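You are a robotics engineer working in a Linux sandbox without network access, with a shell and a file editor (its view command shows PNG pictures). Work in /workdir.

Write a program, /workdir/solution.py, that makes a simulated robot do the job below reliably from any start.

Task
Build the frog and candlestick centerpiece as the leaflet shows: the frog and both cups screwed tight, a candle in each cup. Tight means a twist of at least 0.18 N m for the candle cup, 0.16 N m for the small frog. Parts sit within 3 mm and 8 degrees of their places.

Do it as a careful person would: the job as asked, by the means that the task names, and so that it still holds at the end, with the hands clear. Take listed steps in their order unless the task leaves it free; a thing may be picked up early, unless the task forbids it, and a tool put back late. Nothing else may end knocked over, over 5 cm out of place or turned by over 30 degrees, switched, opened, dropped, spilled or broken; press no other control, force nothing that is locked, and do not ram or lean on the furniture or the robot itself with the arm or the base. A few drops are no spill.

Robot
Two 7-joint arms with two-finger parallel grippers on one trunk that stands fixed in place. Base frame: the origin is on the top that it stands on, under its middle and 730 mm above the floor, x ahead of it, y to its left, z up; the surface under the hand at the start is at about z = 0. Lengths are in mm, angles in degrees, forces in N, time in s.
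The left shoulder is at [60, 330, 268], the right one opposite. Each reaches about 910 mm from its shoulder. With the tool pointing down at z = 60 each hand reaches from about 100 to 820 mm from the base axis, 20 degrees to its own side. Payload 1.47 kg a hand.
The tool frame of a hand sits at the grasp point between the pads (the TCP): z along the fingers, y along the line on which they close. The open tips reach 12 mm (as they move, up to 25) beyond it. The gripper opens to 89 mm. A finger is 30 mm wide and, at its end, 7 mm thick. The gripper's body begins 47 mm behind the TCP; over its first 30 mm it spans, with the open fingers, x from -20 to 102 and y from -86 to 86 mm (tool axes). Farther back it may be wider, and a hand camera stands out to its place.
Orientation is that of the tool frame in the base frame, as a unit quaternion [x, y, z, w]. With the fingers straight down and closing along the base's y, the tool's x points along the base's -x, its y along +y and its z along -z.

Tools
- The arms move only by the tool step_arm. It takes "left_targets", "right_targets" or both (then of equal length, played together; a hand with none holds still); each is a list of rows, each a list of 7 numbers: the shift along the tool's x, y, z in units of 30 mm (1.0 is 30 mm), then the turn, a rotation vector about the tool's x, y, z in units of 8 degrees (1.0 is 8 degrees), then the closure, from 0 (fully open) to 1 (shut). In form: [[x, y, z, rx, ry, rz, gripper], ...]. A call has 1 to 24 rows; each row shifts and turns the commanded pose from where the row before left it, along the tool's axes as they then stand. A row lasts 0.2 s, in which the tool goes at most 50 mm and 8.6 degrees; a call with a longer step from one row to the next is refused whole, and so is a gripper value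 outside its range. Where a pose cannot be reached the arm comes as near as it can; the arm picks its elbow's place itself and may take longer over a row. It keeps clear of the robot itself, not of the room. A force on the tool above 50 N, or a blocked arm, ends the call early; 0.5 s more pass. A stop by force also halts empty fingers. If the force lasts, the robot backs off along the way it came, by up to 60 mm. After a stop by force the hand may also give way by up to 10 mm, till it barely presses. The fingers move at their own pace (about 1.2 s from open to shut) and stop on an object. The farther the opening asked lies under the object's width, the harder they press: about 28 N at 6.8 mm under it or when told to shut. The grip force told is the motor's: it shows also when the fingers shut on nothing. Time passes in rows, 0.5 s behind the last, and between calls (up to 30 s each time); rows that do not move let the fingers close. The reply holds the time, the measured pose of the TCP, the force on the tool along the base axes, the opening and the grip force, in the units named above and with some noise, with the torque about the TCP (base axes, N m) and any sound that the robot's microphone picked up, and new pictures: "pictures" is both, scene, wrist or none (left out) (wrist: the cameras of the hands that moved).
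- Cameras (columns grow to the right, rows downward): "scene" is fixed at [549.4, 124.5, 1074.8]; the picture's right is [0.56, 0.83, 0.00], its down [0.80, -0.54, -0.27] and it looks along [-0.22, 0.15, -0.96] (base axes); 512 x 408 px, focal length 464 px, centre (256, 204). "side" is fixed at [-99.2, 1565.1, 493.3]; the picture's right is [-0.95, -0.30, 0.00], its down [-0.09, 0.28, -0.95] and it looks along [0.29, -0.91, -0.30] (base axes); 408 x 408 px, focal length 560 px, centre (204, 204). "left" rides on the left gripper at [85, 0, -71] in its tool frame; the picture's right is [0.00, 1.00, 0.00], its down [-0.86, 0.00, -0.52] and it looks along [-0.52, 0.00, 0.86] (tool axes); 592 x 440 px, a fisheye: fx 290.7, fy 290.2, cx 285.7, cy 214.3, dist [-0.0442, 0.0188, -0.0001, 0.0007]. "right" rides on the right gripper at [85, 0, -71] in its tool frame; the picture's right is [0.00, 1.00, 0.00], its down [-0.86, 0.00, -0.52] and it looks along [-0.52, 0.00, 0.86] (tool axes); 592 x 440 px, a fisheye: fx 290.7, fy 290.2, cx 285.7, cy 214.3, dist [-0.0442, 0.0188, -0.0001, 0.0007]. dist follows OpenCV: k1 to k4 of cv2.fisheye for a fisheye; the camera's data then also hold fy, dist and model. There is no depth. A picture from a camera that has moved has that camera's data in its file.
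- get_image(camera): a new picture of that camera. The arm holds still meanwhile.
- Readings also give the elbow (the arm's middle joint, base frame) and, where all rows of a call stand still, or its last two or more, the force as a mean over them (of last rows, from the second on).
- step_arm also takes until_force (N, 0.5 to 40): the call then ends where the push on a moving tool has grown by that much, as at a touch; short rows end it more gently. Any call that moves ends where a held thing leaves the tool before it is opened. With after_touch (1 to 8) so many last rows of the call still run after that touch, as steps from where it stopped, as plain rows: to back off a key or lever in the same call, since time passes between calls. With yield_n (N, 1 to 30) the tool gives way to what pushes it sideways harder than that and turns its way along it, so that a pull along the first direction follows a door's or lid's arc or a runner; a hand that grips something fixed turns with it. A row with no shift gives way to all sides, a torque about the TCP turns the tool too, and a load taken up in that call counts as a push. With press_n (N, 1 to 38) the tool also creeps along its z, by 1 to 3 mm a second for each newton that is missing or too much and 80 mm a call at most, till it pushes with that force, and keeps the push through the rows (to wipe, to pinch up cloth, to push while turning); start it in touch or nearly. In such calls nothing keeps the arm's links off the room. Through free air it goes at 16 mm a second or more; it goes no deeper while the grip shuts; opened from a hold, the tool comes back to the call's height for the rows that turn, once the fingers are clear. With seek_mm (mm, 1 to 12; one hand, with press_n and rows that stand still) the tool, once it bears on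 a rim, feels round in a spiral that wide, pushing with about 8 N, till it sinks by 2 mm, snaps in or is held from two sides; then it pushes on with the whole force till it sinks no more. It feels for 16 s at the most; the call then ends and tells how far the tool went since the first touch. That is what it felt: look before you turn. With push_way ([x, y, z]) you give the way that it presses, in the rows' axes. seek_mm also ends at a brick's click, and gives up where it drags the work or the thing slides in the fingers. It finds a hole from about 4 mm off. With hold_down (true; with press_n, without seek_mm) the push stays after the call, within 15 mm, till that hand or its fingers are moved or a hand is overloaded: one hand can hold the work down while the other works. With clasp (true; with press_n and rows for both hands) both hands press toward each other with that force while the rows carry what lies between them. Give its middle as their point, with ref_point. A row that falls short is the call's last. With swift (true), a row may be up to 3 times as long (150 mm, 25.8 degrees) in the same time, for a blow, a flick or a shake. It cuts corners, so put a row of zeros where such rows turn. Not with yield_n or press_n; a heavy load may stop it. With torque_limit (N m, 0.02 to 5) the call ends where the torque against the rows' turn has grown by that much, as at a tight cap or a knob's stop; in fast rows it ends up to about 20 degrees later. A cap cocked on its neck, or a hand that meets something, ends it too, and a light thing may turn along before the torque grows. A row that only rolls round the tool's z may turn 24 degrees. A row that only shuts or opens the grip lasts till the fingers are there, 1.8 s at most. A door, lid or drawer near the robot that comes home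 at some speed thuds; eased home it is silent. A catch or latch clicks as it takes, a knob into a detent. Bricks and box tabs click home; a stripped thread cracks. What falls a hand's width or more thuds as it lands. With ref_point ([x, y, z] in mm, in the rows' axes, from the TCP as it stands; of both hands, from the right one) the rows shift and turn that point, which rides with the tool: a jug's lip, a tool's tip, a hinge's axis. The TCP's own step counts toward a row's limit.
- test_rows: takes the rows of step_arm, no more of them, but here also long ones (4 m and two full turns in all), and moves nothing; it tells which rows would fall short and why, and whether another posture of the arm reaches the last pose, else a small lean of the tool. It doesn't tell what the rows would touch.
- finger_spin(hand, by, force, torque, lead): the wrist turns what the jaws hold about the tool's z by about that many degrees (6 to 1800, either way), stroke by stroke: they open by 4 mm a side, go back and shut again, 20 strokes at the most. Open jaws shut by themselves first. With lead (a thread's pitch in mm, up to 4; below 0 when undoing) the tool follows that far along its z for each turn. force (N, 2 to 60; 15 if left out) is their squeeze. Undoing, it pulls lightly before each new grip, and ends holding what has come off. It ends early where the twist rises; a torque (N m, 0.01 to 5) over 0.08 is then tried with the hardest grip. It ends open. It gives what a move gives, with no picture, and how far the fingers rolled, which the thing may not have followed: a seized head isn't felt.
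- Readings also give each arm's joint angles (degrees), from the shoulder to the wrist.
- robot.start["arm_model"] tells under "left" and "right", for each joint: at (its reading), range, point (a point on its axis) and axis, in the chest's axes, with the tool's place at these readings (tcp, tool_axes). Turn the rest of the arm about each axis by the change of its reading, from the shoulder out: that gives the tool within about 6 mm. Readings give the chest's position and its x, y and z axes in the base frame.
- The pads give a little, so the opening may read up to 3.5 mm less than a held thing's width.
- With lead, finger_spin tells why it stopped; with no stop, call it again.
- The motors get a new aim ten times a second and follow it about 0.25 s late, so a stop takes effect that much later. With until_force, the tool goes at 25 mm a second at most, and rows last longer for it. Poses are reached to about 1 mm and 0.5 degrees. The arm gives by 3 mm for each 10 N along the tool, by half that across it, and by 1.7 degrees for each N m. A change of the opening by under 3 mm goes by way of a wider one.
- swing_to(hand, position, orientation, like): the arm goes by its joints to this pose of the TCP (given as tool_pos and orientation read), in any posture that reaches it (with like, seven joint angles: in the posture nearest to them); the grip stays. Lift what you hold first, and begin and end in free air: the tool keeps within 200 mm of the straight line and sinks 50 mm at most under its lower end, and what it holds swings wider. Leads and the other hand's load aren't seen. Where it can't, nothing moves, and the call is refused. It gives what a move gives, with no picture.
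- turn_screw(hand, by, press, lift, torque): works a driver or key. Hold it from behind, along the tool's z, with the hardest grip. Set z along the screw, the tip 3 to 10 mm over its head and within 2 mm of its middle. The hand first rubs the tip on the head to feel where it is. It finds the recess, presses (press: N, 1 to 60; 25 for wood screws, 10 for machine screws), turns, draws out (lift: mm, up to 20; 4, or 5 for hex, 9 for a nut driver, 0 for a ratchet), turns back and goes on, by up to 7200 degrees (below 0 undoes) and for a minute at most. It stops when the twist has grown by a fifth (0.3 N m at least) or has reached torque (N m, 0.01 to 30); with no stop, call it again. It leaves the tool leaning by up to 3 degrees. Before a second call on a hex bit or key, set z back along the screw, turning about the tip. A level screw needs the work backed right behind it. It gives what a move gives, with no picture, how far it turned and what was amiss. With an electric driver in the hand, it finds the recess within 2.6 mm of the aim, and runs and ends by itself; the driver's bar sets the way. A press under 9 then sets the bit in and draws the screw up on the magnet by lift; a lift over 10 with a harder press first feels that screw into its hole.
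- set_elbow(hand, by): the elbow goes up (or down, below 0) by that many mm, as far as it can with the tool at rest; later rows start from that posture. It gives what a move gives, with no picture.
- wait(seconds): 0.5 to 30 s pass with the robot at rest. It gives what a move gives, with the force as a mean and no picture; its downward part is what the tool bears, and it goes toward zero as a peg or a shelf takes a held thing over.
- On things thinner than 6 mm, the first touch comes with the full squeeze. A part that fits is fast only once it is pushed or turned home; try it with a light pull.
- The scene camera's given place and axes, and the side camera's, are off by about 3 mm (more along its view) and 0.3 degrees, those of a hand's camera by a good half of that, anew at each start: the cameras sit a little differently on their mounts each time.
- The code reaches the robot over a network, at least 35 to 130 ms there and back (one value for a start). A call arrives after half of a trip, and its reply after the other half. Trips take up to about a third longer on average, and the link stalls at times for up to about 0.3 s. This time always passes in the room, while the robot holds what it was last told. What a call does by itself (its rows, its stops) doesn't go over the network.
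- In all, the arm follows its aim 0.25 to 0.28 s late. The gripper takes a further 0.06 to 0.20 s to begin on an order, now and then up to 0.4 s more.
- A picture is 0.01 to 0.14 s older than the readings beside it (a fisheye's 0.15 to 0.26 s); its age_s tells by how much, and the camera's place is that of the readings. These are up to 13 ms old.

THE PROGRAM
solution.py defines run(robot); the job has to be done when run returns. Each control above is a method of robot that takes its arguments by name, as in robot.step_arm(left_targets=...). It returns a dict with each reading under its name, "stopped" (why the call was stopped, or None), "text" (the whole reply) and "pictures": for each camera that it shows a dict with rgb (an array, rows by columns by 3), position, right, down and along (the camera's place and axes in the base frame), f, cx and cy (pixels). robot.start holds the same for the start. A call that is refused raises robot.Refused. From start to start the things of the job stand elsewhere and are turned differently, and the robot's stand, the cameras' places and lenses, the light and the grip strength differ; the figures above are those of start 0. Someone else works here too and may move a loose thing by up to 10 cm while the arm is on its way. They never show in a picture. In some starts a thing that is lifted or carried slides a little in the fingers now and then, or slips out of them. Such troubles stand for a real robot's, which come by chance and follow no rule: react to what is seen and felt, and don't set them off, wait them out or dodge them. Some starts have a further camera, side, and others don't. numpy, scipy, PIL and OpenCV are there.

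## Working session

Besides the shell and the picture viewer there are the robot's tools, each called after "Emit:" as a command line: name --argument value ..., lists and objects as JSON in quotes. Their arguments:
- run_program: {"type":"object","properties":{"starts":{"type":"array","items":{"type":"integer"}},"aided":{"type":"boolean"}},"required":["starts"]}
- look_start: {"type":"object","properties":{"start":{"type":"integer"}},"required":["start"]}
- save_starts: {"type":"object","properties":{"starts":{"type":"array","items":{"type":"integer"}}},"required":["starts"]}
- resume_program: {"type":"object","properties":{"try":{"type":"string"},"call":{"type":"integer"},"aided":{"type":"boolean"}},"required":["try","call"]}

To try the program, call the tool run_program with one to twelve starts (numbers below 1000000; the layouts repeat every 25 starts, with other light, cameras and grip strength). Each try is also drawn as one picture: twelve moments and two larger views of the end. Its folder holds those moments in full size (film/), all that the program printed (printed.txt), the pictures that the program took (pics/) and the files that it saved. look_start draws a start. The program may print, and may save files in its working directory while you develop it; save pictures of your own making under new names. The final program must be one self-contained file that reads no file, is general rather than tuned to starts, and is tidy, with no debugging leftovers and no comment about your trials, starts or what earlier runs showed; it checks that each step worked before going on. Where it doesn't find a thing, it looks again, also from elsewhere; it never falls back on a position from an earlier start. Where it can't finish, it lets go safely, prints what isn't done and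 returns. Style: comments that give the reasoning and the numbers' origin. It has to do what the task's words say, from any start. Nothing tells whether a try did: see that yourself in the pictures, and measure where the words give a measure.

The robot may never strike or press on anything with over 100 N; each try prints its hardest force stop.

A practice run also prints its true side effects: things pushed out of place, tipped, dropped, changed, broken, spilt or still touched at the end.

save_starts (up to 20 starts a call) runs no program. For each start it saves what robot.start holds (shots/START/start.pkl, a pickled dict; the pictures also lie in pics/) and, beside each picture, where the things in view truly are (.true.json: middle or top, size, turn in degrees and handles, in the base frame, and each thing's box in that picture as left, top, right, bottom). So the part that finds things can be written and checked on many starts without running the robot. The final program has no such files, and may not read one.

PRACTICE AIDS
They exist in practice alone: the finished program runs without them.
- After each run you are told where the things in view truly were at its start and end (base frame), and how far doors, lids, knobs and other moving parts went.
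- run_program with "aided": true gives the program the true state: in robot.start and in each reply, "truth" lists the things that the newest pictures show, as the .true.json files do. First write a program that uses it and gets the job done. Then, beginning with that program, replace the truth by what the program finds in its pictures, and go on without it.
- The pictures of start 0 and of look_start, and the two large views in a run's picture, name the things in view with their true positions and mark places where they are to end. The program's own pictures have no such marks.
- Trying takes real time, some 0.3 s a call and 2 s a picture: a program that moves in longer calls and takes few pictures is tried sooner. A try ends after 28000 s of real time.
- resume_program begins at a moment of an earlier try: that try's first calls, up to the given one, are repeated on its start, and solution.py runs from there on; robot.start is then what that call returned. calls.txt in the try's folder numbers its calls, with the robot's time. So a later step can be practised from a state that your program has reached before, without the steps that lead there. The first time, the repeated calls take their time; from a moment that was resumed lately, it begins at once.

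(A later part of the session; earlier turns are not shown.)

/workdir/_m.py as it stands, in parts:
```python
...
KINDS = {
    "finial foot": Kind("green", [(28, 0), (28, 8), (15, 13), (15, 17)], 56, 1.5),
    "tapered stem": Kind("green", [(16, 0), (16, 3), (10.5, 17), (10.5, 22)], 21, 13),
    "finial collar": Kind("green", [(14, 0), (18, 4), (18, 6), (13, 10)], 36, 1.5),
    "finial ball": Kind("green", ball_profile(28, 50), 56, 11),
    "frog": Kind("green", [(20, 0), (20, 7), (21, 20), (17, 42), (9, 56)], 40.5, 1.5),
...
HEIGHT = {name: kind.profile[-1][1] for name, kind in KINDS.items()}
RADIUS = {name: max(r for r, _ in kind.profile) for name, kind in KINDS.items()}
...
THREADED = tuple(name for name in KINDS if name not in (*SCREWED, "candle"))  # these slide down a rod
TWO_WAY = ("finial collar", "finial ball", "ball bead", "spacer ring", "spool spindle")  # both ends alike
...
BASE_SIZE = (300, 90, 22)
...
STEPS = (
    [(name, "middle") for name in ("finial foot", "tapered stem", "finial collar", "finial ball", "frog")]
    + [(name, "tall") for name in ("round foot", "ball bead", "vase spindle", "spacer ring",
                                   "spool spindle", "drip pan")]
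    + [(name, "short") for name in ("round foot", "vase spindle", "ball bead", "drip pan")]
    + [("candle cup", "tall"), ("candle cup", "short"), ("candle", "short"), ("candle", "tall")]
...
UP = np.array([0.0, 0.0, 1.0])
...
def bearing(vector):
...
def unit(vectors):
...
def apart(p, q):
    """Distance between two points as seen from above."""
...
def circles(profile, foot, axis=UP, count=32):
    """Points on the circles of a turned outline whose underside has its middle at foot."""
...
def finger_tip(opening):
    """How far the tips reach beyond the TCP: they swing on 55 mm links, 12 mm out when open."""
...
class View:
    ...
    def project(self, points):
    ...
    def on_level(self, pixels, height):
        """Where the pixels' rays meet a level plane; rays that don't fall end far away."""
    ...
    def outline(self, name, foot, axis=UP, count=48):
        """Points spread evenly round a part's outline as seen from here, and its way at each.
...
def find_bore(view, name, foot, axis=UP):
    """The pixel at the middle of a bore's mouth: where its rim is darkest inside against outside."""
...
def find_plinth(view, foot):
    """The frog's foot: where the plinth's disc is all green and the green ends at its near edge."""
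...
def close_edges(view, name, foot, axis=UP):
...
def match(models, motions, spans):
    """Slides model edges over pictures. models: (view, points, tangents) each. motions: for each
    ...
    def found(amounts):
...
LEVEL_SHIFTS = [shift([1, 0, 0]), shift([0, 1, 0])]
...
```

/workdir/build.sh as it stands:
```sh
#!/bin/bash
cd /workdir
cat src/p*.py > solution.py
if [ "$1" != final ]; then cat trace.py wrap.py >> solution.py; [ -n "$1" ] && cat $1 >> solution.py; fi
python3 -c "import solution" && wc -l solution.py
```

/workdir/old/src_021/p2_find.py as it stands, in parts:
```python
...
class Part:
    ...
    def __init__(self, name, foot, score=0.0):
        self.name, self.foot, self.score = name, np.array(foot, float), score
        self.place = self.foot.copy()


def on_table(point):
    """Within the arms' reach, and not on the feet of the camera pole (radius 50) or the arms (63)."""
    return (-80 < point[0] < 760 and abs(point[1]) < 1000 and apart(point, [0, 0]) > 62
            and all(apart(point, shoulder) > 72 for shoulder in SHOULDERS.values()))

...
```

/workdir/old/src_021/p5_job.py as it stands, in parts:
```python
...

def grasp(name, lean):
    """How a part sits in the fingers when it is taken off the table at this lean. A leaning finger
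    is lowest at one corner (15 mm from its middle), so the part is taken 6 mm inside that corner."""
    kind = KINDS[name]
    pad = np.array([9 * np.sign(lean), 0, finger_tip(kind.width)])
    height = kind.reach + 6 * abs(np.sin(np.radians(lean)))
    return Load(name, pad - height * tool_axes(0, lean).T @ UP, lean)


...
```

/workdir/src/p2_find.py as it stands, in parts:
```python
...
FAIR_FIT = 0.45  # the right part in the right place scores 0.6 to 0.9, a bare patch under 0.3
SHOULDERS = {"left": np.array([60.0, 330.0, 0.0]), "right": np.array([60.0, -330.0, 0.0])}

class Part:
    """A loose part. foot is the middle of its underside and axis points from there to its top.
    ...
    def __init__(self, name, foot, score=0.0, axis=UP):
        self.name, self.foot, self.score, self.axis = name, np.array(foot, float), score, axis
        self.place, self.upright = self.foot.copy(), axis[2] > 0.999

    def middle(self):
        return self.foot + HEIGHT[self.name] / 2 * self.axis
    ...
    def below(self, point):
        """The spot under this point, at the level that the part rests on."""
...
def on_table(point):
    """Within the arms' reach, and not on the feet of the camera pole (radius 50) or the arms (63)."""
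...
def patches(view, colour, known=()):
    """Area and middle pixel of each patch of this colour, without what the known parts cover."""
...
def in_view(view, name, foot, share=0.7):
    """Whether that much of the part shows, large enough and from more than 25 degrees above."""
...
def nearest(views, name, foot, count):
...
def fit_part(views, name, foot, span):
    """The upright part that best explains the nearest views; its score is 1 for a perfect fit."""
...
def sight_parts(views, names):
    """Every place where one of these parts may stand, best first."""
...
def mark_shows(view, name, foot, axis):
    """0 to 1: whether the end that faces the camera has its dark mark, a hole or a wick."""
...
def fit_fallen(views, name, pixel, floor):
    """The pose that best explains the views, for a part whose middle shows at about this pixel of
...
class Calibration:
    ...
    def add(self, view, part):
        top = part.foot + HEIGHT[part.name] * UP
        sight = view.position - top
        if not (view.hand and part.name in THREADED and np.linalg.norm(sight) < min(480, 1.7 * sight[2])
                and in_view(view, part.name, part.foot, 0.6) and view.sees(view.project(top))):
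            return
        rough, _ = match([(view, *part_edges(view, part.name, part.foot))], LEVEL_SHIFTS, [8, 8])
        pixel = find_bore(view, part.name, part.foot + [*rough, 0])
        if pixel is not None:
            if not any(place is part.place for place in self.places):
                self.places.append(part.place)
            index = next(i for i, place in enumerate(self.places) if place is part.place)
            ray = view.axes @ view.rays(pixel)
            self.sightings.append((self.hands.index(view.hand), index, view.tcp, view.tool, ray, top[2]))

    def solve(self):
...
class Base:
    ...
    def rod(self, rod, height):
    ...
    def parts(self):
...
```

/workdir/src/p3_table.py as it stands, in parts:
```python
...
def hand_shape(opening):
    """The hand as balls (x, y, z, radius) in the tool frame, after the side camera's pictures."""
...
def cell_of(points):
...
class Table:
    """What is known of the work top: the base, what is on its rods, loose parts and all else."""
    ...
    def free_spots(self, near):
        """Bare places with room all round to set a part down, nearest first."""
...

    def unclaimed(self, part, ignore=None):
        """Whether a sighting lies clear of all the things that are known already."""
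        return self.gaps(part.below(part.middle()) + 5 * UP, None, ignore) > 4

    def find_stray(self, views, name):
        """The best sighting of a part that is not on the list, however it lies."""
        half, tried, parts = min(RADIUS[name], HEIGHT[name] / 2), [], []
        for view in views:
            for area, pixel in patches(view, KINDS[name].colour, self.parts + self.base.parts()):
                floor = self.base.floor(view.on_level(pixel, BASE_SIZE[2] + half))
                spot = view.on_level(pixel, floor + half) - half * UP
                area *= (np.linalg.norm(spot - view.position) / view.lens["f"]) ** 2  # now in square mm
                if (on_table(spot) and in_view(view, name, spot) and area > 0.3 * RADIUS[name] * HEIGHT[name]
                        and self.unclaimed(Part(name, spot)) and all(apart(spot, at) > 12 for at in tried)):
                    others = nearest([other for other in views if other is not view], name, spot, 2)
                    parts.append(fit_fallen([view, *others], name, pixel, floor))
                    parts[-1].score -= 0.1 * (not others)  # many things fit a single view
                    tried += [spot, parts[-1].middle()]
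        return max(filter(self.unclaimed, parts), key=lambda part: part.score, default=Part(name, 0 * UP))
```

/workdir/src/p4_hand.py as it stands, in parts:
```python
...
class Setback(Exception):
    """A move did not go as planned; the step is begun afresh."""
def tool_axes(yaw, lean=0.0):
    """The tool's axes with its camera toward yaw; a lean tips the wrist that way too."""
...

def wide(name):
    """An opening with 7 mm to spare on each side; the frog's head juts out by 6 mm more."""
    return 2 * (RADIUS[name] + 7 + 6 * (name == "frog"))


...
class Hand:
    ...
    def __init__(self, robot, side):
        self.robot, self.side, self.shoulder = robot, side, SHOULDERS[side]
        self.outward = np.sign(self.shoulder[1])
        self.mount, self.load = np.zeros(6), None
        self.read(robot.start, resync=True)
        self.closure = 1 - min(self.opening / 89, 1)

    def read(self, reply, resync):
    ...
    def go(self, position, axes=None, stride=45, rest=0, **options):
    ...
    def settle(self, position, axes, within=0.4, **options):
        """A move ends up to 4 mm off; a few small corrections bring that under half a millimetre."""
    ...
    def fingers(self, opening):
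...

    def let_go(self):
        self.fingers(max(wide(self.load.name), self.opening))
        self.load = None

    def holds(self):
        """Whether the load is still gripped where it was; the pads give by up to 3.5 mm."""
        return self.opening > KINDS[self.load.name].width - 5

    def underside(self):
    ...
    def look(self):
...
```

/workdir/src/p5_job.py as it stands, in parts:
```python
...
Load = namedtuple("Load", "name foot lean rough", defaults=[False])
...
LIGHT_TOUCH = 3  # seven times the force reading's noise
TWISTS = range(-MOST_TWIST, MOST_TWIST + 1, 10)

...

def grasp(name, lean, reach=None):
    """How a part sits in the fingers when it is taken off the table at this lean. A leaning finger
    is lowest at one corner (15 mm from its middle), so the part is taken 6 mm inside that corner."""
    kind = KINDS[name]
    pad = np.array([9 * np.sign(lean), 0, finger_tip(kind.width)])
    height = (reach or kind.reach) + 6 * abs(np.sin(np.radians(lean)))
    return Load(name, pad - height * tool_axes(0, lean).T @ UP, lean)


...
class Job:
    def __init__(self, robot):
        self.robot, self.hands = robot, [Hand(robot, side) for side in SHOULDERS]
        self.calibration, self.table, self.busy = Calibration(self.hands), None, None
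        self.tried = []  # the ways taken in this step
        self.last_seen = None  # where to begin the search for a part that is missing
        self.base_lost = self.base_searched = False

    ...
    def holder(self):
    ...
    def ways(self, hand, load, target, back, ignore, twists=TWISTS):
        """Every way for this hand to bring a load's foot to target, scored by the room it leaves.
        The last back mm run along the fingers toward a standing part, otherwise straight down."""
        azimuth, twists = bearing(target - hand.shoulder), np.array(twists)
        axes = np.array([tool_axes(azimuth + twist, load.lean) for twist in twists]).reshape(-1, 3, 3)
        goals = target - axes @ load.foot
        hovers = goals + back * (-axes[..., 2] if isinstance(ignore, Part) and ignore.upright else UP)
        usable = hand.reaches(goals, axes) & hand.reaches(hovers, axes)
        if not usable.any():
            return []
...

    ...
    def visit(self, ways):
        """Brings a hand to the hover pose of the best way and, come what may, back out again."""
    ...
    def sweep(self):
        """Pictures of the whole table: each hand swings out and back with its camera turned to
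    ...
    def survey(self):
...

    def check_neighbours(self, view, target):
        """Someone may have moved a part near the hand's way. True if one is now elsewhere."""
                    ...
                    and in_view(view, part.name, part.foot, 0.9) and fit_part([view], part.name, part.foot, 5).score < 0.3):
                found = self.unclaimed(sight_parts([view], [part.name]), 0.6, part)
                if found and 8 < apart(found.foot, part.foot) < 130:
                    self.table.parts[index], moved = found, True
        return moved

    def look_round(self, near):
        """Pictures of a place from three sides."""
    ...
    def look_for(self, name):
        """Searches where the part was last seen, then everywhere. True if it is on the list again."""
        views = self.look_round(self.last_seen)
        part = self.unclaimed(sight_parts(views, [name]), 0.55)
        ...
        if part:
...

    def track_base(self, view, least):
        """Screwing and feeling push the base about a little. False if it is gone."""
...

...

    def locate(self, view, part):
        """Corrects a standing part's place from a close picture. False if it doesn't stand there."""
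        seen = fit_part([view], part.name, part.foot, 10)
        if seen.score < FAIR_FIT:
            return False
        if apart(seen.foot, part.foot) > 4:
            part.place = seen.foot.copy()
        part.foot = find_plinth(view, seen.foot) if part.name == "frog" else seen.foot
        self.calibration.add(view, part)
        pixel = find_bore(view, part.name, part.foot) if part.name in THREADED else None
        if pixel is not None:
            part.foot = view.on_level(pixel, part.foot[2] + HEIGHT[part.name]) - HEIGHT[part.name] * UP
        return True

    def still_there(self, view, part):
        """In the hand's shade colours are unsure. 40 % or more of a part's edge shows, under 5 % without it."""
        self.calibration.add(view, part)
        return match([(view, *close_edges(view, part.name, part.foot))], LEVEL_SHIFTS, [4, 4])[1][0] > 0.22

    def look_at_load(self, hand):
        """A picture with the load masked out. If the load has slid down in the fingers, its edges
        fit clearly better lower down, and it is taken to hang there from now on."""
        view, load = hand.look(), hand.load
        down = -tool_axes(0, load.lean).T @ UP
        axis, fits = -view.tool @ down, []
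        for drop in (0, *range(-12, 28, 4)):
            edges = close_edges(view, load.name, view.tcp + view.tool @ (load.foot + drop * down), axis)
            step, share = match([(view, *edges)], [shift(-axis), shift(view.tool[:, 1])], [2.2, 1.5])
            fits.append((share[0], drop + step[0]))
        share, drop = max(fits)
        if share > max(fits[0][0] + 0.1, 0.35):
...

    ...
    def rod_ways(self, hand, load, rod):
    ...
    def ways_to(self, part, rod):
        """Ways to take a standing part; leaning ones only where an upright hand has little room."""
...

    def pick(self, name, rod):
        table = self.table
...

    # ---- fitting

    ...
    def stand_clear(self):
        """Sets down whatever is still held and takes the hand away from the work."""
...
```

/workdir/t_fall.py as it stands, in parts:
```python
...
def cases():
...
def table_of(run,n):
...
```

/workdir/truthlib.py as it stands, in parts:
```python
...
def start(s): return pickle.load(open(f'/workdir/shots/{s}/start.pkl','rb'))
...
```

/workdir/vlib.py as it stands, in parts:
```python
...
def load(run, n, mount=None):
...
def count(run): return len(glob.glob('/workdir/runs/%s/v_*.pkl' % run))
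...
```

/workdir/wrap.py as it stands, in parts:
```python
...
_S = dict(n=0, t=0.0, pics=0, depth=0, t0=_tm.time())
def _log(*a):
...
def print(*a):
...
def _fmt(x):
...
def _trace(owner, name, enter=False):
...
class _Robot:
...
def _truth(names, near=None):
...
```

```bash
cd /workdir; python3 - <<'EOF'
import pickle,glob
d=pickle.load(open(glob.glob('shots/*/start.pkl')[0],'rb'))
import pprint
pprint.pprint(d['arm_model']['left'],width=200,compact=True)
EOF
sed -n 1,60p kin.py; grep -h "test \[" runs/021*/log.txt runs/023*/log.txt | cut -c1-260 | head -20
```

```text
{'at': [43.19, 2.37, 4.74, 101.8, -0.2, 75.83, -132.01],
 'axis': [[0.0, 0.0, -1.0], [0.6845, 0.729, 0.0], [-0.0302, 0.0284, -0.9991], [0.7423, 0.6701, -0.0034], [-0.6491, 0.7203, 0.2448], [0.7429, 0.6694, 0.0], [0.0, 0.0, 1.0]],
 'point': [[60.0, 330.0, 0.0], [60.0, 330.0, 0.0], [68.8, 321.7, 292.8], [104.0, 282.7, 290.6], [339.2, 22.2, 281.9], [339.2, 22.2, 281.9], [390.1, -34.3, 184.9]],
 'range': [[-175.0, 175.0], [-116.0, 118.0], [-175.0, 175.0], [-3.0, 181.0], [-175.0, 175.0], [-95.0, 178.0], [-175.0, 175.0]],
 'slides': [False, False, False, False, False, False, False],
 'tcp': [390.1, -34.3, 35.1],
 'tool_axes': [[-1.0, -0.0003, 0.0], [-0.0003, 1.0, 0.0], [0.0, 0.0, -1.0]]}
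import numpy as np
from scipy.spatial.transform import Rotation as Rot
def fk(m,q):
    R=np.eye(3); t=np.zeros(3); pts=[]; axes=[]
    for a,p,ax,v in zip(m['at'],m['point'],m['axis'],q):
        p=R@np.array(p)+t; ax=R@np.array(ax); ax/=np.linalg.norm(ax); pts.append(p); axes.append(ax)
        Q=Rot.from_rotvec(ax*np.radians(v-a)).as_matrix()
        R=Q@R; t=Q@(t-p)+p
    return R@np.array(m['tcp'])+t, R@np.array(m['tool_axes']).T, np.array(pts), np.array(axes)
 116  175.6    test ['right hand would fall short: row 4, 5, 6, 7 (row 4: the arm would meet the other arm; short by 14.0 mm and 3.0 degrees; another posture of the arm reaches the last pose)']
 180  258.2    test ['left hand would fall short: row 17, 18, 19, 20 (row 17: the arm would meet the other arm; short by 7.0 mm and 1.0 degrees; another posture of the arm reaches the last pose)']
 181  258.2    test ['left hand would fall short: row 18, 19, 20 (row 18: the arm would meet the other arm; short by 137.0 mm and 22.0 degrees; another posture of the arm reaches the last pose)']
 182  258.2    test ['left hand would fall short: row 18, 19, 20, 21 (row 18: the arm would meet the other arm; short by 10.0 mm and 2.0 degrees; another posture of the arm reaches the last pose)']
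 183  258.2    test ['left hand would fall short: row 14, 15, 16, 17 (row 14: the arm would meet the other arm; short by 36.0 mm and 5.0 degrees; another posture of the arm reaches the last pose)']
 184  258.2    test ['left hand would fall short: row 11, 12, 13 (row 11: the arm would meet the other arm; short by 123.0 mm and 16.0 degrees; another posture of the arm reaches the last pose)']
 185  258.2    test ['left hand would fall short: row 16, 17, 18, 19 (row 16: the arm would meet the other arm; short by 21.0 mm and 5.0 degrees; another posture of the arm reaches the last pose)']
 186  258.2    test ['left hand would fall short: row 11, 12, 13 (row 11: the arm would meet the other arm; short by 133.0 mm and 17.0 degrees; another posture of the arm reaches the last pose)']
 195  276.7    test ['left hand would fall short: row 17, 18, 19, 20 (row 17: the arm would meet the other arm; short by 7.0 mm and 1.0 degrees; another posture of the arm reaches the last pose)']
 196  276.7    test ['left hand would fall short: row 18, 19, 20 (row 18: the arm would meet the other arm; short by 134.0 mm and 21.0 degrees; another posture of the arm reaches the last pose)']
 197  276.7    test ['left hand would fall short: row 18, 19, 20, 21 (row 18: the arm would meet the other arm; short by 6.0 mm and 1.0 degrees; another posture of the arm reaches the last pose)']
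 198  276.7    test ['left hand would fall short: row 14, 15, 16, 17 (row 14: the arm would meet the other arm; short by 22.0 mm and 3.0 degrees; another posture of the arm reaches the last pose)']
 199  276.7    test ['left hand would fall short: row 11, 12, 13 (row 11: the arm would meet the other arm; short by 123.0 mm and 16.0 degrees; another posture of the arm reaches the last pose)']
 200  276.7    test ['left hand would fall short: row 16, 17, 18, 19 (row 16: the arm would meet the other arm; short by 21.0 mm and 5.0 degrees; another posture of the arm reaches the last pose)']
 201  276.7    test ['left hand would fall short: row 11, 12, 13 (row 11: the arm would meet the other arm; short by 131.0 mm and 17.0 degrees; another posture of the arm reaches the last pose)']
 219  303.0    test ["right hand would fall short: row 1, 2, 3, 4, 5, 6 (row 1: the arm would meet the robot's body; short by 6.0 mm and 10.0 degrees; another posture of the arm reaches the last pose)"]
 223  305.6    test ["right hand would fall short: row 1, 2, 3, 4, 5, 6 (row 1: the arm would meet the robot's body; short by 10.0 mm and 21.0 degrees; another posture of the arm reaches the last pose)"]
 227  307.9    test ["right hand would fall short: row 1, 2, 3, 4, 5, 6 (row 1: the arm would meet the robot's body; short by 10.0 mm and 21.0 degrees; another posture of the arm reaches the last pose)"]
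 231  310.2    test ["right hand would fall short: row 1, 2, 3, 4, 5, 6 (row 1: the arm would meet the robot's body; short by 10.0 mm and 21.0 degrees; another posture of the arm reaches the last pose)"]
 235  312.5    test ["right hand would fall short: row 1, 2, 3, 4, 5, 6 (row 1: the arm would meet the robot's body; short by 11.0 mm and 21.0 degrees; another posture of the arm reaches the last pose)"]
```

```bash
cd /workdir; python3 - <<'EOF'
def sub(s,a,b,n=1):
    assert s.count(a)>=1,a
    assert n is None or s.count(a)==n,(s.count(a),a)
    return s.replace(a,b)
p='src/p2_find.py'; s=open(p).read()
s=sub(s,'''        self.place, self.upright = self.foot.copy(), axis[2] > 0.999

''','''        self.place = self.foot.copy()

    @property
    def upright(self):
        return self.axis[2] > 0.999

''')
open(p,'w').write(s)

p='src/p3_table.py'; s=open(p).read()
a=s.index('    def find_stray')
s=s[:a]+'''    def find_stray(self, views, name, near):
        """The best sighting of a part that is not on the list, however it lies; nearest first."""
        colour, half, leads = KINDS[name].colour, min(RADIUS[name], HEIGHT[name] / 2), []
        for view in views:
            for area, pixel in patches(view, colour, self.parts + self.base.parts()):
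                floor = self.base.floor(view.on_level(pixel, BASE_SIZE[2] + half))
                spot = view.on_level(pixel, floor + half) - half * UP
                area *= (np.linalg.norm(spot - view.position) / view.lens["f"]) ** 2  # now in square mm
                if (on_table(spot) and in_view(view, name, spot) and area > 0.3 * RADIUS[name] * HEIGHT[name]
                        and self.unclaimed(Part(name, spot))):
                    leads.append((spot, view, pixel))
        best, tried = Part(name, near), []
        for spot, view, pixel in sorted(leads, key=lambda lead: apart(lead[0], near)):
            if best.score < GOOD_FIT and all(apart(spot, at) > 12 for at in tried):
                others = nearest([other for other in views if other is not view], name, spot, 2)
                part = fit_fallen([view, *others], name, pixel, spot[2])
                part.score -= 0.1 * (not others)  # many things fit a single view
                best = part if part.score > best.score and self.unclaimed(part) else best
                tried += [spot, part.middle()]
        return best
'''
open(p,'w').write(s)
p='src/p2_find.py'; s=open(p).read()
s=sub(s,'''SHOULDERS = {''','''GOOD_FIT = 0.8  # with its mark showing it scores up to 1.25, another part of its colour up to 0.75
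SHOULDERS = {''')
open(p,'w').write(s)

p='src/p4_hand.py'; s=open(p).read()
s=sub(s,'''def wide(name):''','''def up_at(lean):
    """The upward direction in the frame of a tool with this lean."""
    return tool_axes(0, lean).T @ UP


def wide(name):''')
s=sub(s,'''        self.mount, self.load = np.zeros(6), None
''','''        self.mount, self.load, self.grip = np.zeros(6), None, 0
''')
s=sub(s,'''        """Whether the load is still gripped where it was; the pads give by up to 3.5 mm."""
        return self.opening > KINDS[self.load.name].width - 5
''','''        """Whether the load is still gripped where it was, or near enough for the same width."""
        return self.opening > self.grip - 4
''')
s=sub(s,'''    def let_go(self):''','''    def squeeze(self):
        self.fingers(0)
        self.grip = self.opening

    def let_go(self):''')
open(p,'w').write(s)

p='src/p5_job.py'; s=open(p).read()
s=sub(s,'''    return Load(name, pad - height * tool_axes(0, lean).T @ UP, lean)
''','''    return Load(name, pad - height * up_at(lean), lean)


def grasp_fallen(part, lean):
    """The same for a fallen part, whose foot is the spot under its girth. That goes 10 mm inside
    the finger tips, or as near to there as the table lets their lower corner come."""
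    girth, tip = part.girth(), finger_tip(2 * RADIUS[part.name])
    foot = [0, 0, tip - 10] - (girth - part.below(girth))[2] * up_at(lean)
    corner_height = ([15 * np.sign(lean), 0, tip] - foot) @ up_at(lean)
    return Load(part.name, foot + min(corner_height - 1.5, 0) * up_at(lean), lean)


def righted(part, position, axes):
    """The load that a fallen part makes in a hand at this pose, and by how many degrees of tilt and
    mm of height the hand must let go of it short of standing. Beyond MOST_LEAN the hand's body
    meets the table; a flat part topples the rest of the way, a long one takes a second round."""
    axis = unit(part.axis @ axes * [1, 0, 1])  # the jaws set it square to themselves
    girth = (part.girth() - position) @ axes * [1, 0, 1]
    points = circles(KINDS[part.name].profile, girth - np.linalg.norm(part.girth() - part.foot) * axis, axis)
    wanted = np.degrees(np.arctan2(-axis[0], -axis[2]))
    lean = np.clip(wanted, *MOST_LEAN)
    up, shape = up_at(lean), hand_shape(2 * RADIUS[part.name])
    underside = (points @ up).min()
    lowest = min(underside, (shape[:, :3] @ up - shape[:, 3] - 5 * (shape[:, 2] < -45)).min())
    return Load(part.name, girth + (lowest - girth @ up) * up, lean, True), abs(wanted - lean) + underside - lowest
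''')
s=sub(s,'''def grasp(name, lean, reach=None):''','''def grasp(name, lean):''')
s=sub(s,'''(reach or kind.reach) + 6''','''kind.reach + 6''')
s=sub(s,'''TWISTS = range(''','''MOST_LEAN = (-65, 50)  # the second is less, as the camera juts out on that side
TWISTS = range(''')
s=sub(s,'''if isinstance(ignore, Part) and ignore.upright else UP''','''if isinstance(ignore, Part) else UP''')
s=sub(s,'''The last back mm run along the fingers toward a standing part,''','''The last back mm run along the fingers toward a loose part,''')
s=sub(s,'''        self.base_lost = self.base_searched''','''        self.searched = []  # the pictures of the last such search
        self.base_lost = self.base_searched''')
a=s.index('    def unclaimed(self'); b=s.index('    def check_neighbours')
s=s[:a]+s[b:]
s=sub(s,'''                found = self.unclaimed(sight_parts([view], [part.name]), 0.6, part)
                if found and 8 < apart(found.foot, part.foot) < 130:
''','''                found = next((found for found in sight_parts([view], [part.name]) if self.table.unclaimed(found, part)), None)
                if found and found.score > 0.6 and 8 < apart(found.foot, part.foot) < 130:
''')
a=s.index('        views = self.look_round(self.last_seen)'); b=s.index('    def track_base')
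s=s[:a]+'''        self.searched = self.look_round(self.last_seen)
        part = self.table.find_stray(self.searched, name, self.last_seen)
        if part.score < GOOD_FIT:
            self.searched += self.sweep()
            part = self.table.find_stray(self.searched, name, self.last_seen)
        if part.score > 0.6:
            self.table.parts.append(part)
        return part.score > 0.6

'''+s[b:]
a=s.index('    def locate(self'); b=s.index('    def look_at_load')
s=s[:a]+'''    def locate(self, view, part):
        """Corrects a standing part's place from a close picture. False if it doesn't stand there."""
        name, seen = part.name, fit_part([view], part.name, part.foot, 10)
        if name == "frog":  # its outline is only roughly that of a turned part
            part.foot = find_plinth(view, seen.foot)
            return seen.score > FAIR_FIT - 0.1
        # The outline alone would also fit a ball that has rolled, or a part on its head.
        pixel = find_bore(view, name, seen.foot) if name in THREADED else None
        if seen.score < FAIR_FIT or (pixel is None if name in THREADED else mark_shows(view, name, seen.foot, UP) < 0.5):
            return False
        if apart(seen.foot, part.foot) > 4:
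            part.place = seen.foot.copy()
        part.foot = seen.foot if pixel is None else view.on_level(pixel, seen.foot[2] + HEIGHT[name]) - HEIGHT[name] * UP
        self.calibration.add(view, part)
        return True

    def locate_fallen(self, view, part):
        """The same for a fallen part; the close picture also shows best which end is which."""
        views = [view, *nearest(self.searched, part.name, part.foot, 2)]
        seen = fit_fallen(views, part.name, view.project(part.middle()), part.below(part.foot)[2])
        part.foot, part.axis = seen.foot, seen.axis
        return self.still_there(view, part)

    def still_there(self, view, part):
        """In the hand's shade colours are unsure. 40 % or more of a part's edge shows, under 5 % without it."""
        self.calibration.add(view, part)
        edges = close_edges(view, part.name, part.foot) if part.upright else view.outline(part.name, part.foot, part.axis)
        return match([(view, *edges)], LEVEL_SHIFTS, [4, 4])[1][0] > 0.22

'''+s[b:]
s=sub(s,'''        down = -tool_axes(0, load.lean).T @ UP
''','''        down = -up_at(load.lean)
''')
a=s.index('    def pick(self'); b=s.index('    # ---- fitting')
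s=s[:a]+'''    def ways_to_fallen(self, part):
        """Ways to take a fallen part across its axis; best those that then stand it up in one go."""
        ways, costs = [], []
        for hand in self.hands:
            for lean in (MOST_LEAN[0], -45, -20, 0, 20, 35):
                for way in self.ways(hand, grasp_fallen(part, lean), part.below(part.girth()), 60, part):
                    skew = np.degrees(np.arcsin(abs(part.axis @ way.goal[1][:, 1])))
                    if skew < 20:
                        ways.append(way)
                        costs.append((skew + righted(part, *way.goal)[1]) / 2)
        return [way._replace(score=way.score + min(costs) - cost) for way, cost in zip(ways, costs)]

    def pick(self, name, rod):
        options = [(way, part) for part in self.table.parts if part.name == name
                   for way in (self.ways_to(part, rod) if part.upright else self.ways_to_fallen(part))]
        with self.visit([way for way, _ in options]) as way:
            part = next(part for option, part in options if option is way)
            hand, (goal, axes), planned = way.hand, way.goal, Part(name, part.foot, axis=part.axis)
            view = hand.look()
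            neighbour_moved = self.check_neighbours(view, part)
            if not (self.locate if planned.upright else self.locate_fallen)(view, part):
                self.table.parts.remove(part)
                raise Setback(f"the {name} is not where it was")
            if neighbour_moved or apart(part.girth(), planned.girth()) > 5 or part.axis @ planned.axis < 0.9:
                raise Setback("something has been moved")
            self.reach_round(hand, goal + (part.girth() - planned.girth()) * [1, 1, 0], axes)
            view = hand.look()
            if not self.still_there(view, part):
                raise Setback(f"the {name} is not between the fingers")
            hand.squeeze()
            # A wider grip has caught the part askew, such as the frog by its head.
            if not (-4 < hand.grip - KINDS[name].width < 2.5 if planned.upright else hand.grip > 15):
                hand.fingers(wide(name))
                raise Setback(f"the {name} does not sit right in the grip")
            if planned.upright:
                hand.load = way.load._replace(foot=self.foot_in_hand(hand, part, view))
            else:
                hand.load = righted(part, hand.position, hand.axes)[0]
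            self.table.parts.remove(part)
            self.calibration.solve()
            hand.go(hand.aim[0] + 4 * UP)

    def reach_round(self, hand, goal, axes):
        """Feels its way down round a part; the last 6 mm go in small steps."""
        if (hand.go(goal + 6 * unit(hand.aim[0] - goal), axes, until_force=LIGHT_TOUCH)
                or hand.settle(goal, axes, 0.7, until_force=2 * LIGHT_TOUCH)):
            raise Setback("the fingers did not get round the part")

    def foot_in_hand(self, hand, part, before):
        """The jaws centre a round part, and along the pads it stays where it stood. How they have
        pushed the frog is seen by comparing with the picture from before they closed."""
        if part.name != "frog":
            return (part.foot - hand.position) @ hand.axes * [1, 0, 1]
        pushed = find_plinth(hand.look(), part.foot) - find_plinth(before, part.foot)
        return (part.foot + pushed - hand.position) @ hand.axes

    def check_load(self):
        """Takes note if the load has slipped out, or slid so far that a narrower part is gripped."""
        hand = self.holder()
        if hand and not hand.holds():
            hand.squeeze()
            print(f"the {hand.load.name} has slipped")
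            hand.load = hand.load._replace(rough=True) if hand.grip > 8 else None

    def set_down(self, hand, rod=None):
        """Stands the load on a free spot from where an upright hand can take it to its rod."""
        load, table = hand.load, self.table
        takers = [taker for taker in self.hands if rod is None or self.rod_ways(taker, grasp(load.name, 0), rod)]
        spots = [spot for spot in table.free_spots(table.base.middle)
                 if any(250 < apart(spot, taker.shoulder) < 600 for taker in takers)
                 and 250 < apart(spot, hand.shoulder) < 640 and spot[0] > 130]
        with self.visit([way for spot in spots[:60:5] for way in self.ways(hand, load, spot, 60, None)]) as way:
            goal, axes = way.goal
            if not (hand.go(goal + 8 * UP, until_force=LIGHT_TOUCH)
                    or hand.settle(goal + 5 * UP, axes, 1, until_force=LIGHT_TOUCH)):
                hand.go(goal - 4 * UP, stride=1.5, until_force=2)
            # A load that has slid touches down early, by 25 mm at the most.
            if not hand.holds() or hand.underside() > 25:
                raise Setback(f"the {load.name} did not get down to the table")
            if not load.rough:  # how a rough one stands has to be seen
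                table.parts.append(Part(load.name, (hand.position + hand.axes @ load.foot) * [1, 1, 0]))
            hand.let_go()

'''+s[b:]
open(p,'w').write(s)
p='src/p2_find.py'; s=open(p).read()
s=sub(s,'''        if not (view.hand and part.name in THREADED and''','''        if not (view.hand and part.name in THREADED and part.upright and''')
open(p,'w').write(s)
EOF
cat > trace.py <<'EOF'
_ENTER = 'do_step pick fit set_down screw look_for look_for_base slide_home'.split()
_RESULT = 'choose locate locate_fallen still_there shows enter resists'.split()
EOF
cat >> wrap.py <<'EOF'
_trace(Table, 'find_stray')
EOF
./build.sh
```

```text
1673 solution.py
```

```bash
cd /workdir; python3 - <<'EOF'
def sub(s,a,b,n=1):
    assert s.count(a)==n,(s.count(a),a)
    return s.replace(a,b)
p='src/p3_table.py'; s=open(p).read()
s=sub(s,'''                part.score -= 0.1 * (not others)  # many things fit a single view
''','''                # Many things fit a single view or lie among the clutter; the frog fits only roughly.
                part.score += 0.1 * (name == "frog") - 0.1 * (not others) - 0.1 * self.clutter[cell_of(spot)]
''')
open(p,'w').write(s)
p='src/p5_job.py'; s=open(p).read()
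s=sub(s,'''        if part.score > 0.6:
            self.table.parts.append(part)
        return part.score > 0.6
''','''        if found := part.score > GOOD_FIT - 0.1:
            self.table.parts.append(part)
        return found
''')
open(p,'w').write(s)
EOF
cat > t_fall3.py <<'EOF'
from t_fall import *
import pickle
np.set_printoptions(precision=1,suppress=True)
class R:
    start=pickle.load(open(glob.glob('shots/*/start.pkl')[0],'rb')); start['stopped']=None; start.setdefault('text','')
tilt=lambda p: np.degrees(np.arccos(np.clip(p.axis[2],-1,1)))
tabs={}
for c in cases():
    tr=c['truth'] and c['truth'][0]
    if tr and (tr.get('tilt')==0 or (tr.get('tilt')==180 and c['name'] in TWO_WAY)): continue
    run=c['run']
    if run not in tabs:
        t=table_of(run,24); tabs[run]=M.Table([load(run,n) for n in range(1,24)],t.base,t.parts)
    table=tabs[run]; views=[load(run,n) for n in c.get('first',c['pics'])]; table.parts=table_of(run,views[0].n).parts
    t0=time.time(); p=table.find_stray(views,c['name'],c['at']); dt=time.time()-t0
    print(run[9:],c['name'],'%.0fs'%dt,p.middle(),'tilt %.0f az %.0f score %.2f'%(tilt(p),bearing(p.axis),p.score),end=' ')
    if p.upright: print(); continue
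    table.parts.append(p); j=M.Job(R); j.table=table
    t0=time.time(); ws=sorted(j.ways_to_fallen(p),key=lambda w:-w.score); print('%d ways %.1fs'%(len(ws),time.time()-t0))
    for w in ws[:2]:
        l,cost=M.righted(p,*w.goal); print('      %.1f %s yaw %.0f lean %d goal %s -> lean %.0f foot %s short %.1f'%(w.score,w.hand.side,bearing(w.goal[1][:,0]),w.load.lean,w.goal[0],l.lean,l.foot,cost))
EOF
time python3 t_fall3.py
```

```text
14 round foot 4s [562.6 378.5   9. ] tilt 180 az 0 score 1.08 173 ways 0.8s
      6.2 left yaw -74 lean -65 goal [559.5 389.5  24.6] -> lean 50 foot [23.5  0.  38. ] short 77.2
      6.1 left yaw -84 lean -65 goal [561.5 389.8  24.6] -> lean 50 foot [23.5 -0.  38. ] short 77.2
14 spool spindle 4s [468.4 373.7  15. ] tilt 90 az -120 score 0.97 54 ways 0.7s
      3.9 left yaw -124 lean 35 goal [463.7 366.8  30.3] -> lean -55 foot [-11.7  -0.   26.9] short 1.6
      3.3 left yaw -124 lean 20 goal [465.6 369.6  29.8] -> lean -65 foot [-14.7  -0.   22.6] short 5.3
15 ball bead 5s [181.9 106.3  14.5] tilt 0 az 0 score 1.01 
15 candle 5s [ 215.  -117.2   11. ] tilt 90 az -165 score 1.06 67 ways 0.9s
      1.4 left yaw -171 lean 20 goal [ 209.8 -118.1   30.1] -> lean -65 foot [-35.4   0.   36.9] short 5.0
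      1.0 left yaw -161 lean 0 goal [ 214.8 -117.3   26.4] -> lean -65 foot [-36.7   0.   32.5] short 25.0
16 round foot 4s [ 86.8 584.6   9. ] tilt 180 az 0 score 1.18 120 ways 0.5s
      7.4 left yaw 84 lean 35 goal [ 87.6 591.8  28.6] -> lean -65 foot [-20.7  -0.   26.4] short 80.0
      7.2 left yaw 74 lean 35 goal [ 88.8 591.5  28.6] -> lean -65 foot [-20.7   0.   26.4] short 80.0
16 candle cup 4s [374.8 361.8  16.1] tilt 88 az 75 score 0.85 60 ways 0.6s
      7.3 left yaw 77 lean 20 goal [377.8 373.6  29.9] -> lean -65 foot [-22.7  -0.   25. ] short 3.0
      4.5 left yaw 67 lean 20 goal [378.6 373.4  29.9] -> lean -65 foot [-22.7  -0.   25. ] short 3.0
17 ball bead 4s [374.1 219.8  16.7] tilt 43 az 15 score 1.01 81 ways 0.8s
      2.6 left yaw 1 lean 0 goal [374.1 219.8  31. ] -> lean -42 foot [-10.7   0.   26.3] short 1.5
      1.7 right yaw 0 lean 0 goal [374.1 219.8  31. ] -> lean -42 foot [-10.7   0.   26.3] short 1.5
17 vase spindle 4s [ 142.4 -226.3   15.8] tilt 98 az 15 score 0.92 56 ways 0.6s
      8.1 right yaw 14 lean 35 goal [ 140.1 -226.9   30. ] -> lean -63 foot [-14.4   0.   22.8] short 1.5
      3.8 right yaw 24 lean 35 goal [ 139.6 -225.6   30. ] -> lean -63 foot [-14.4   0.   22.8] short 1.5
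17 finial ball 1s [ 687.4 -463.7   27.7] tilt 81 az 165 score 0.95 16 ways 0.4s
      8.8 right yaw -12 lean -45 goal [ 679.3 -462.    35.9] -> lean 36 foot [14.7 -0.  31.8] short 0.0
      5.5 right yaw -22 lean -45 goal [ 679.8 -460.7   35.9] -> lean 36 foot [14.7 -0.  31.8] short 0.0
18 frog 1s [ 176.1 -827.4   28. ] tilt 0 az 0 score 0.85 
19 vase spindle 6s [588.4 171.4  15.8] tilt 98 az -150 score 0.94 43 ways 0.7s
      5.5 left yaw -146 lean 35 goal [590.8 172.1  30. ] -> lean -63 foot [-14.4   0.   22.8] short 1.5
      1.5 left yaw 14 lean -65 goal [585.  173.6  25.4] -> lean 33 foot [ 6.7 -0.  28.2] short 0.2
19 candle cup 4s [290.2  70.5  16.1] tilt 88 az -90 score 0.82 63 ways 0.9s
      -12.1 left yaw -79 lean 0 goal [290.2  63.2  30.8] -> lean -65 foot [-25.7   0.   26.4] short 23.0
      -20.3 left yaw -89 lean 0 goal [290.2  63.2  30.8] -> lean -65 foot [-25.7   0.   26.4] short 23.0
2 finial ball 3s [ 552.3 -561.2   27.6] tilt 63 az 105 score 1.14 44 ways 0.5s
      7.9 right yaw -75 lean -65 goal [ 549.6 -551.    32.5] -> lean -2 foot [-0.9  0.  36.6] short 0.0
      7.9 right yaw -75 lean -45 goal [ 550.2 -553.3   35.8] -> lean 18 foot [ 7.7 -0.  35.4] short 0.0
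2 ball bead 4s [ 563.4 -293.3   16.6] tilt 20 az -60 score 1.06 190 ways 0.8s
      12.2 right yaw -66 lean 0 goal [ 563.4 -293.3   31. ] -> lean -20 foot [-4.9  0.  28. ] short 0.0
      11.6 right yaw 114 lean 0 goal [ 563.4 -293.3   31. ] -> lean 20 foot [ 4.9  0.  28. ] short 0.0
2 vase spindle 14s [286.   17.4  23.3] tilt 60 az -30 score 0.79 78 ways 0.9s
      -16.9 right yaw -12 lean 20 goal [282.8  21.   31.4] -> lean -39 foot [-9.9 -0.  26.6] short 0.4
      -16.9 right yaw 168 lean 0 goal [278.   22.   32.3] -> lean 50 foot [25.4  0.  35.7] short 25.2
20 finial ball 4s [ 212.3 -521.5   27.2] tilt 40 az -165 score 1.18 56 ways 0.5s
      13.8 right yaw 19 lean 0 goal [ 212.3 -521.5   38.8] -> lean 40 foot [16.1  0.  30.8] short 0.0
      13.2 right yaw -161 lean 0 goal [ 212.3 -521.5   38.8] -> lean -40 foot [-16.1   0.   30.8] short 0.0
20 frog 1s [ 121.3 -413.2   19.3] tilt 100 az 135 score 0.79 22 ways 0.4s
      -43.3 right yaw -42 lean 20 goal [ 138.  -429.6   35.4] -> lean 50 foot [25.8  0.  35.3] short 81.8
      -44.3 right yaw -32 lean 20 goal [ 138.5 -428.9   35.4] -> lean 50 foot [25.8 -0.  35.3] short 82.0
21 candle cup 0s [300.1 330.4 287.8] tilt 0 az 0 score 0.00 
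21 finial foot 5s [266.6 -11.1   8.5] tilt 180 az 0 score 1.20 300 ways 1.5s
      0.1 left yaw -159 lean 35 goal [260.4 -13.5  27.8] -> lean -65 foot [-22.6   0.   27.9] short 80.0
      -0.9 right yaw 157 lean 35 goal [260.5  -8.5  27.8] -> lean -65 foot [-22.6   0.   27.9] short 80.0
22 candle 6s [ 219.  -265.9   11. ] tilt 90 az -15 score 0.91 50 ways 1.2s
      3.8 right yaw -8 lean 35 goal [ 227.7 -267.2   30.5] -> lean -55 foot [-28.8   0.   44. ] short 0.0
      2.1 left yaw -5 lean 35 goal [ 227.8 -266.7   30.5] -> lean -55 foot [-28.8   0.   44. ] short 0.0
22 frog 2s [398.5  42.9  28. ] tilt 0 az 0 score 0.84 
23 vase spindle 4s [ 420.4 -103.1   26.3] tilt 40 az 0 score 1.04 103 ways 1.8s
      9.6 left yaw -1 lean 0 goal [ 413.5 -103.1   32.5] -> lean -40 foot [-10.2   0.   26.5] short 0.5
      9.5 right yaw 3 lean 0 goal [ 413.5 -103.1   32.5] -> lean -40 foot [-10.2   0.   26.5] short 0.5
23 spacer ring 7s [218.2 -86.2   4.5] tilt 0 az 0 score 1.24 
23 round foot 7s [ 290.5 -162.8   31. ] tilt 0 az 0 score 1.16 
24 candle cup 6s [147.8  91.   16.1] tilt 88 az 165 score 0.88 75 ways 0.9s
      2.0 right yaw 169 lean 0 goal [140.8  92.8  30.8] -> lean -65 foot [-25.7   0.   26.4] short 23.0
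      1.7 left yaw 169 lean 0 goal [140.8  92.8  30.8] -> lean -65 foot [-25.7   0.   26.4] short 23.0
24 candle 6s [204.6 -87.6  11. ] tilt 90 az 120 score 0.92 67 ways 1.1s
      7.7 right yaw 119 lean 35 goal [200.3 -79.9  30.5] -> lean -55 foot [-28.8   0.   44. ] short 0.0
      6.8 right yaw -61 lean -45 goal [199.3 -78.1  29.7] -> lean 45 foot [22.7 -0.  49.2] short 0.0
24 ball bead 6s [ 393.2 -224.3   16.6] tilt 43 az -150 score 1.07 83 ways 1.2s
      1.3 right yaw 28 lean 0 goal [ 393.2 -224.3   31. ] -> lean 43 foot [11.9  0.  27.1] short 2.9
      -0.5 left yaw -149 lean 0 goal [ 393.2 -224.3   31. ] -> lean -43 foot [-11.    0.   26.2] short 1.6
real	3m21.290s
user	3m16.540s
sys	0m3.254s
```

```bash
cd /workdir; python3 - <<'EOF'
def sub(s,a,b,n=1):
    assert s.count(a)==n,(s.count(a),a)
    return s.replace(a,b)
p='src/p5_job.py'; s=open(p).read()
s=sub(s,'''    """The load that a fallen part makes in a hand at this pose, and by how many degrees of tilt and
    mm of height the hand must let go of it short of standing. Beyond MOST_LEAN the hand's body
    meets the table; a flat part topples the rest of the way, a long one takes a second round."""''','''    """The load that a fallen part makes in a hand at this pose, and by how much it will be short
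    of standing when it is let go (3 mm of height count as a degree). The hand can't turn a part
    right over: a flat one topples the rest of the way, a long one takes a second round."""''')
s=sub(s,'''    return Load(part.name, girth + (lowest - girth @ up) * up, lean, True), abs(wanted - lean) + underside - lowest
''','''    load = Load(part.name, girth + (lowest - girth @ up) * up, lean, rough=True)
    return load, abs(wanted - lean) + (underside - lowest) / 3
''')
s=sub(s,'''MOST_LEAN = (-65, 50)  # the second is less, as the camera juts out on that side''','''MOST_LEAN = (-65, 50)  # beyond these, the hand's body or its camera meets the table''')
open(p,'w').write(s)
EOF
cat > exp_fall.py <<'EOF'
_POOL = ['candle', 'candle cup', 'vase spindle', 'round foot', 'finial ball', 'drip pan', 'ball bead', 'finial foot', 'tapered stem', 'candle cup', 'spool spindle', 'frog', 'candle']
def _exp(robot):
    job = Job(robot); job.survey()
    seed = int(abs(robot.start['right_tool_pos'][0] * 10) + abs(robot.start['left_tool_pos'][1] * 10)); rng = np.random.default_rng(seed)
    for name in list(dict.fromkeys(str(n) for n in rng.permutation(_POOL)))[:4]:
        job.tried = []; flat = HEIGHT[name] < 20
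        job.ways_to = lambda part, rod: [w for h in job.hands for l in ((30,) if flat else (0, 10, -10)) for w in job.ways(h, grasp(name, l), part.foot, 70, part)]
        for _ in range(2):
            try: job.pick(name, 'middle'); break
            except Setback as e: print(name, e)
        hand = job.holder()
        if not hand:
            if [p.name for p in job.table.parts].count(name) < [s[0] for s in STEPS].count(name): job.look_for(name)
            continue
        load = hand.load; axis = up_at(load.lean); lean = -75 if flat else float(rng.choice([-65, 55])); up = up_at(lean)
        shape = hand_shape(hand.opening); middle = load.foot + axis * HEIGHT[name] / 2
        low = min((circles(KINDS[name].profile, load.foot, axis) @ up).min() - 3, (shape[:, :3] @ up - shape[:, 3] - 6).min())
        hand.load = Load(name, middle + (low - middle @ up) * up, lean, True)
        _log('TOPPLE', name); rounds = 0
        for _ in range(12):
            try:
                job.check_load()
                if job.holder(): job.set_down(job.holder(), 'middle'); continue
                if [p.name for p in job.table.parts].count(name) < [s[0] for s in STEPS].count(name):
                    ok = job.look_for(name); p = job.table.parts[-1]
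                    _log('FOUND', name, ok, _fmt(p), 'pic', job.searched[0].number, _truth([t['name'] for t in _S['truth'] or [] if t['name'].endswith(name)], p.middle()))
                    if not ok: break
                fallen = [p for p in job.table.parts if p.name == name and not p.upright]
                if not fallen or rounds == 4: break
                job.ways_to = lambda part, rod: []
                job.pick(name, 'middle'); rounds += 1
            except Setback as e: print(name, e)
        _log('RESULT', name, 'rounds', rounds)
        if job.holder(): break
    job.stand_clear()
def run(robot):
    try: _exp(_Robot(robot))
    except Exception: _log(_tb.format_exc()); raise
EOF
./build.sh exp_fall.py
```

```text
1713 solution.py
```

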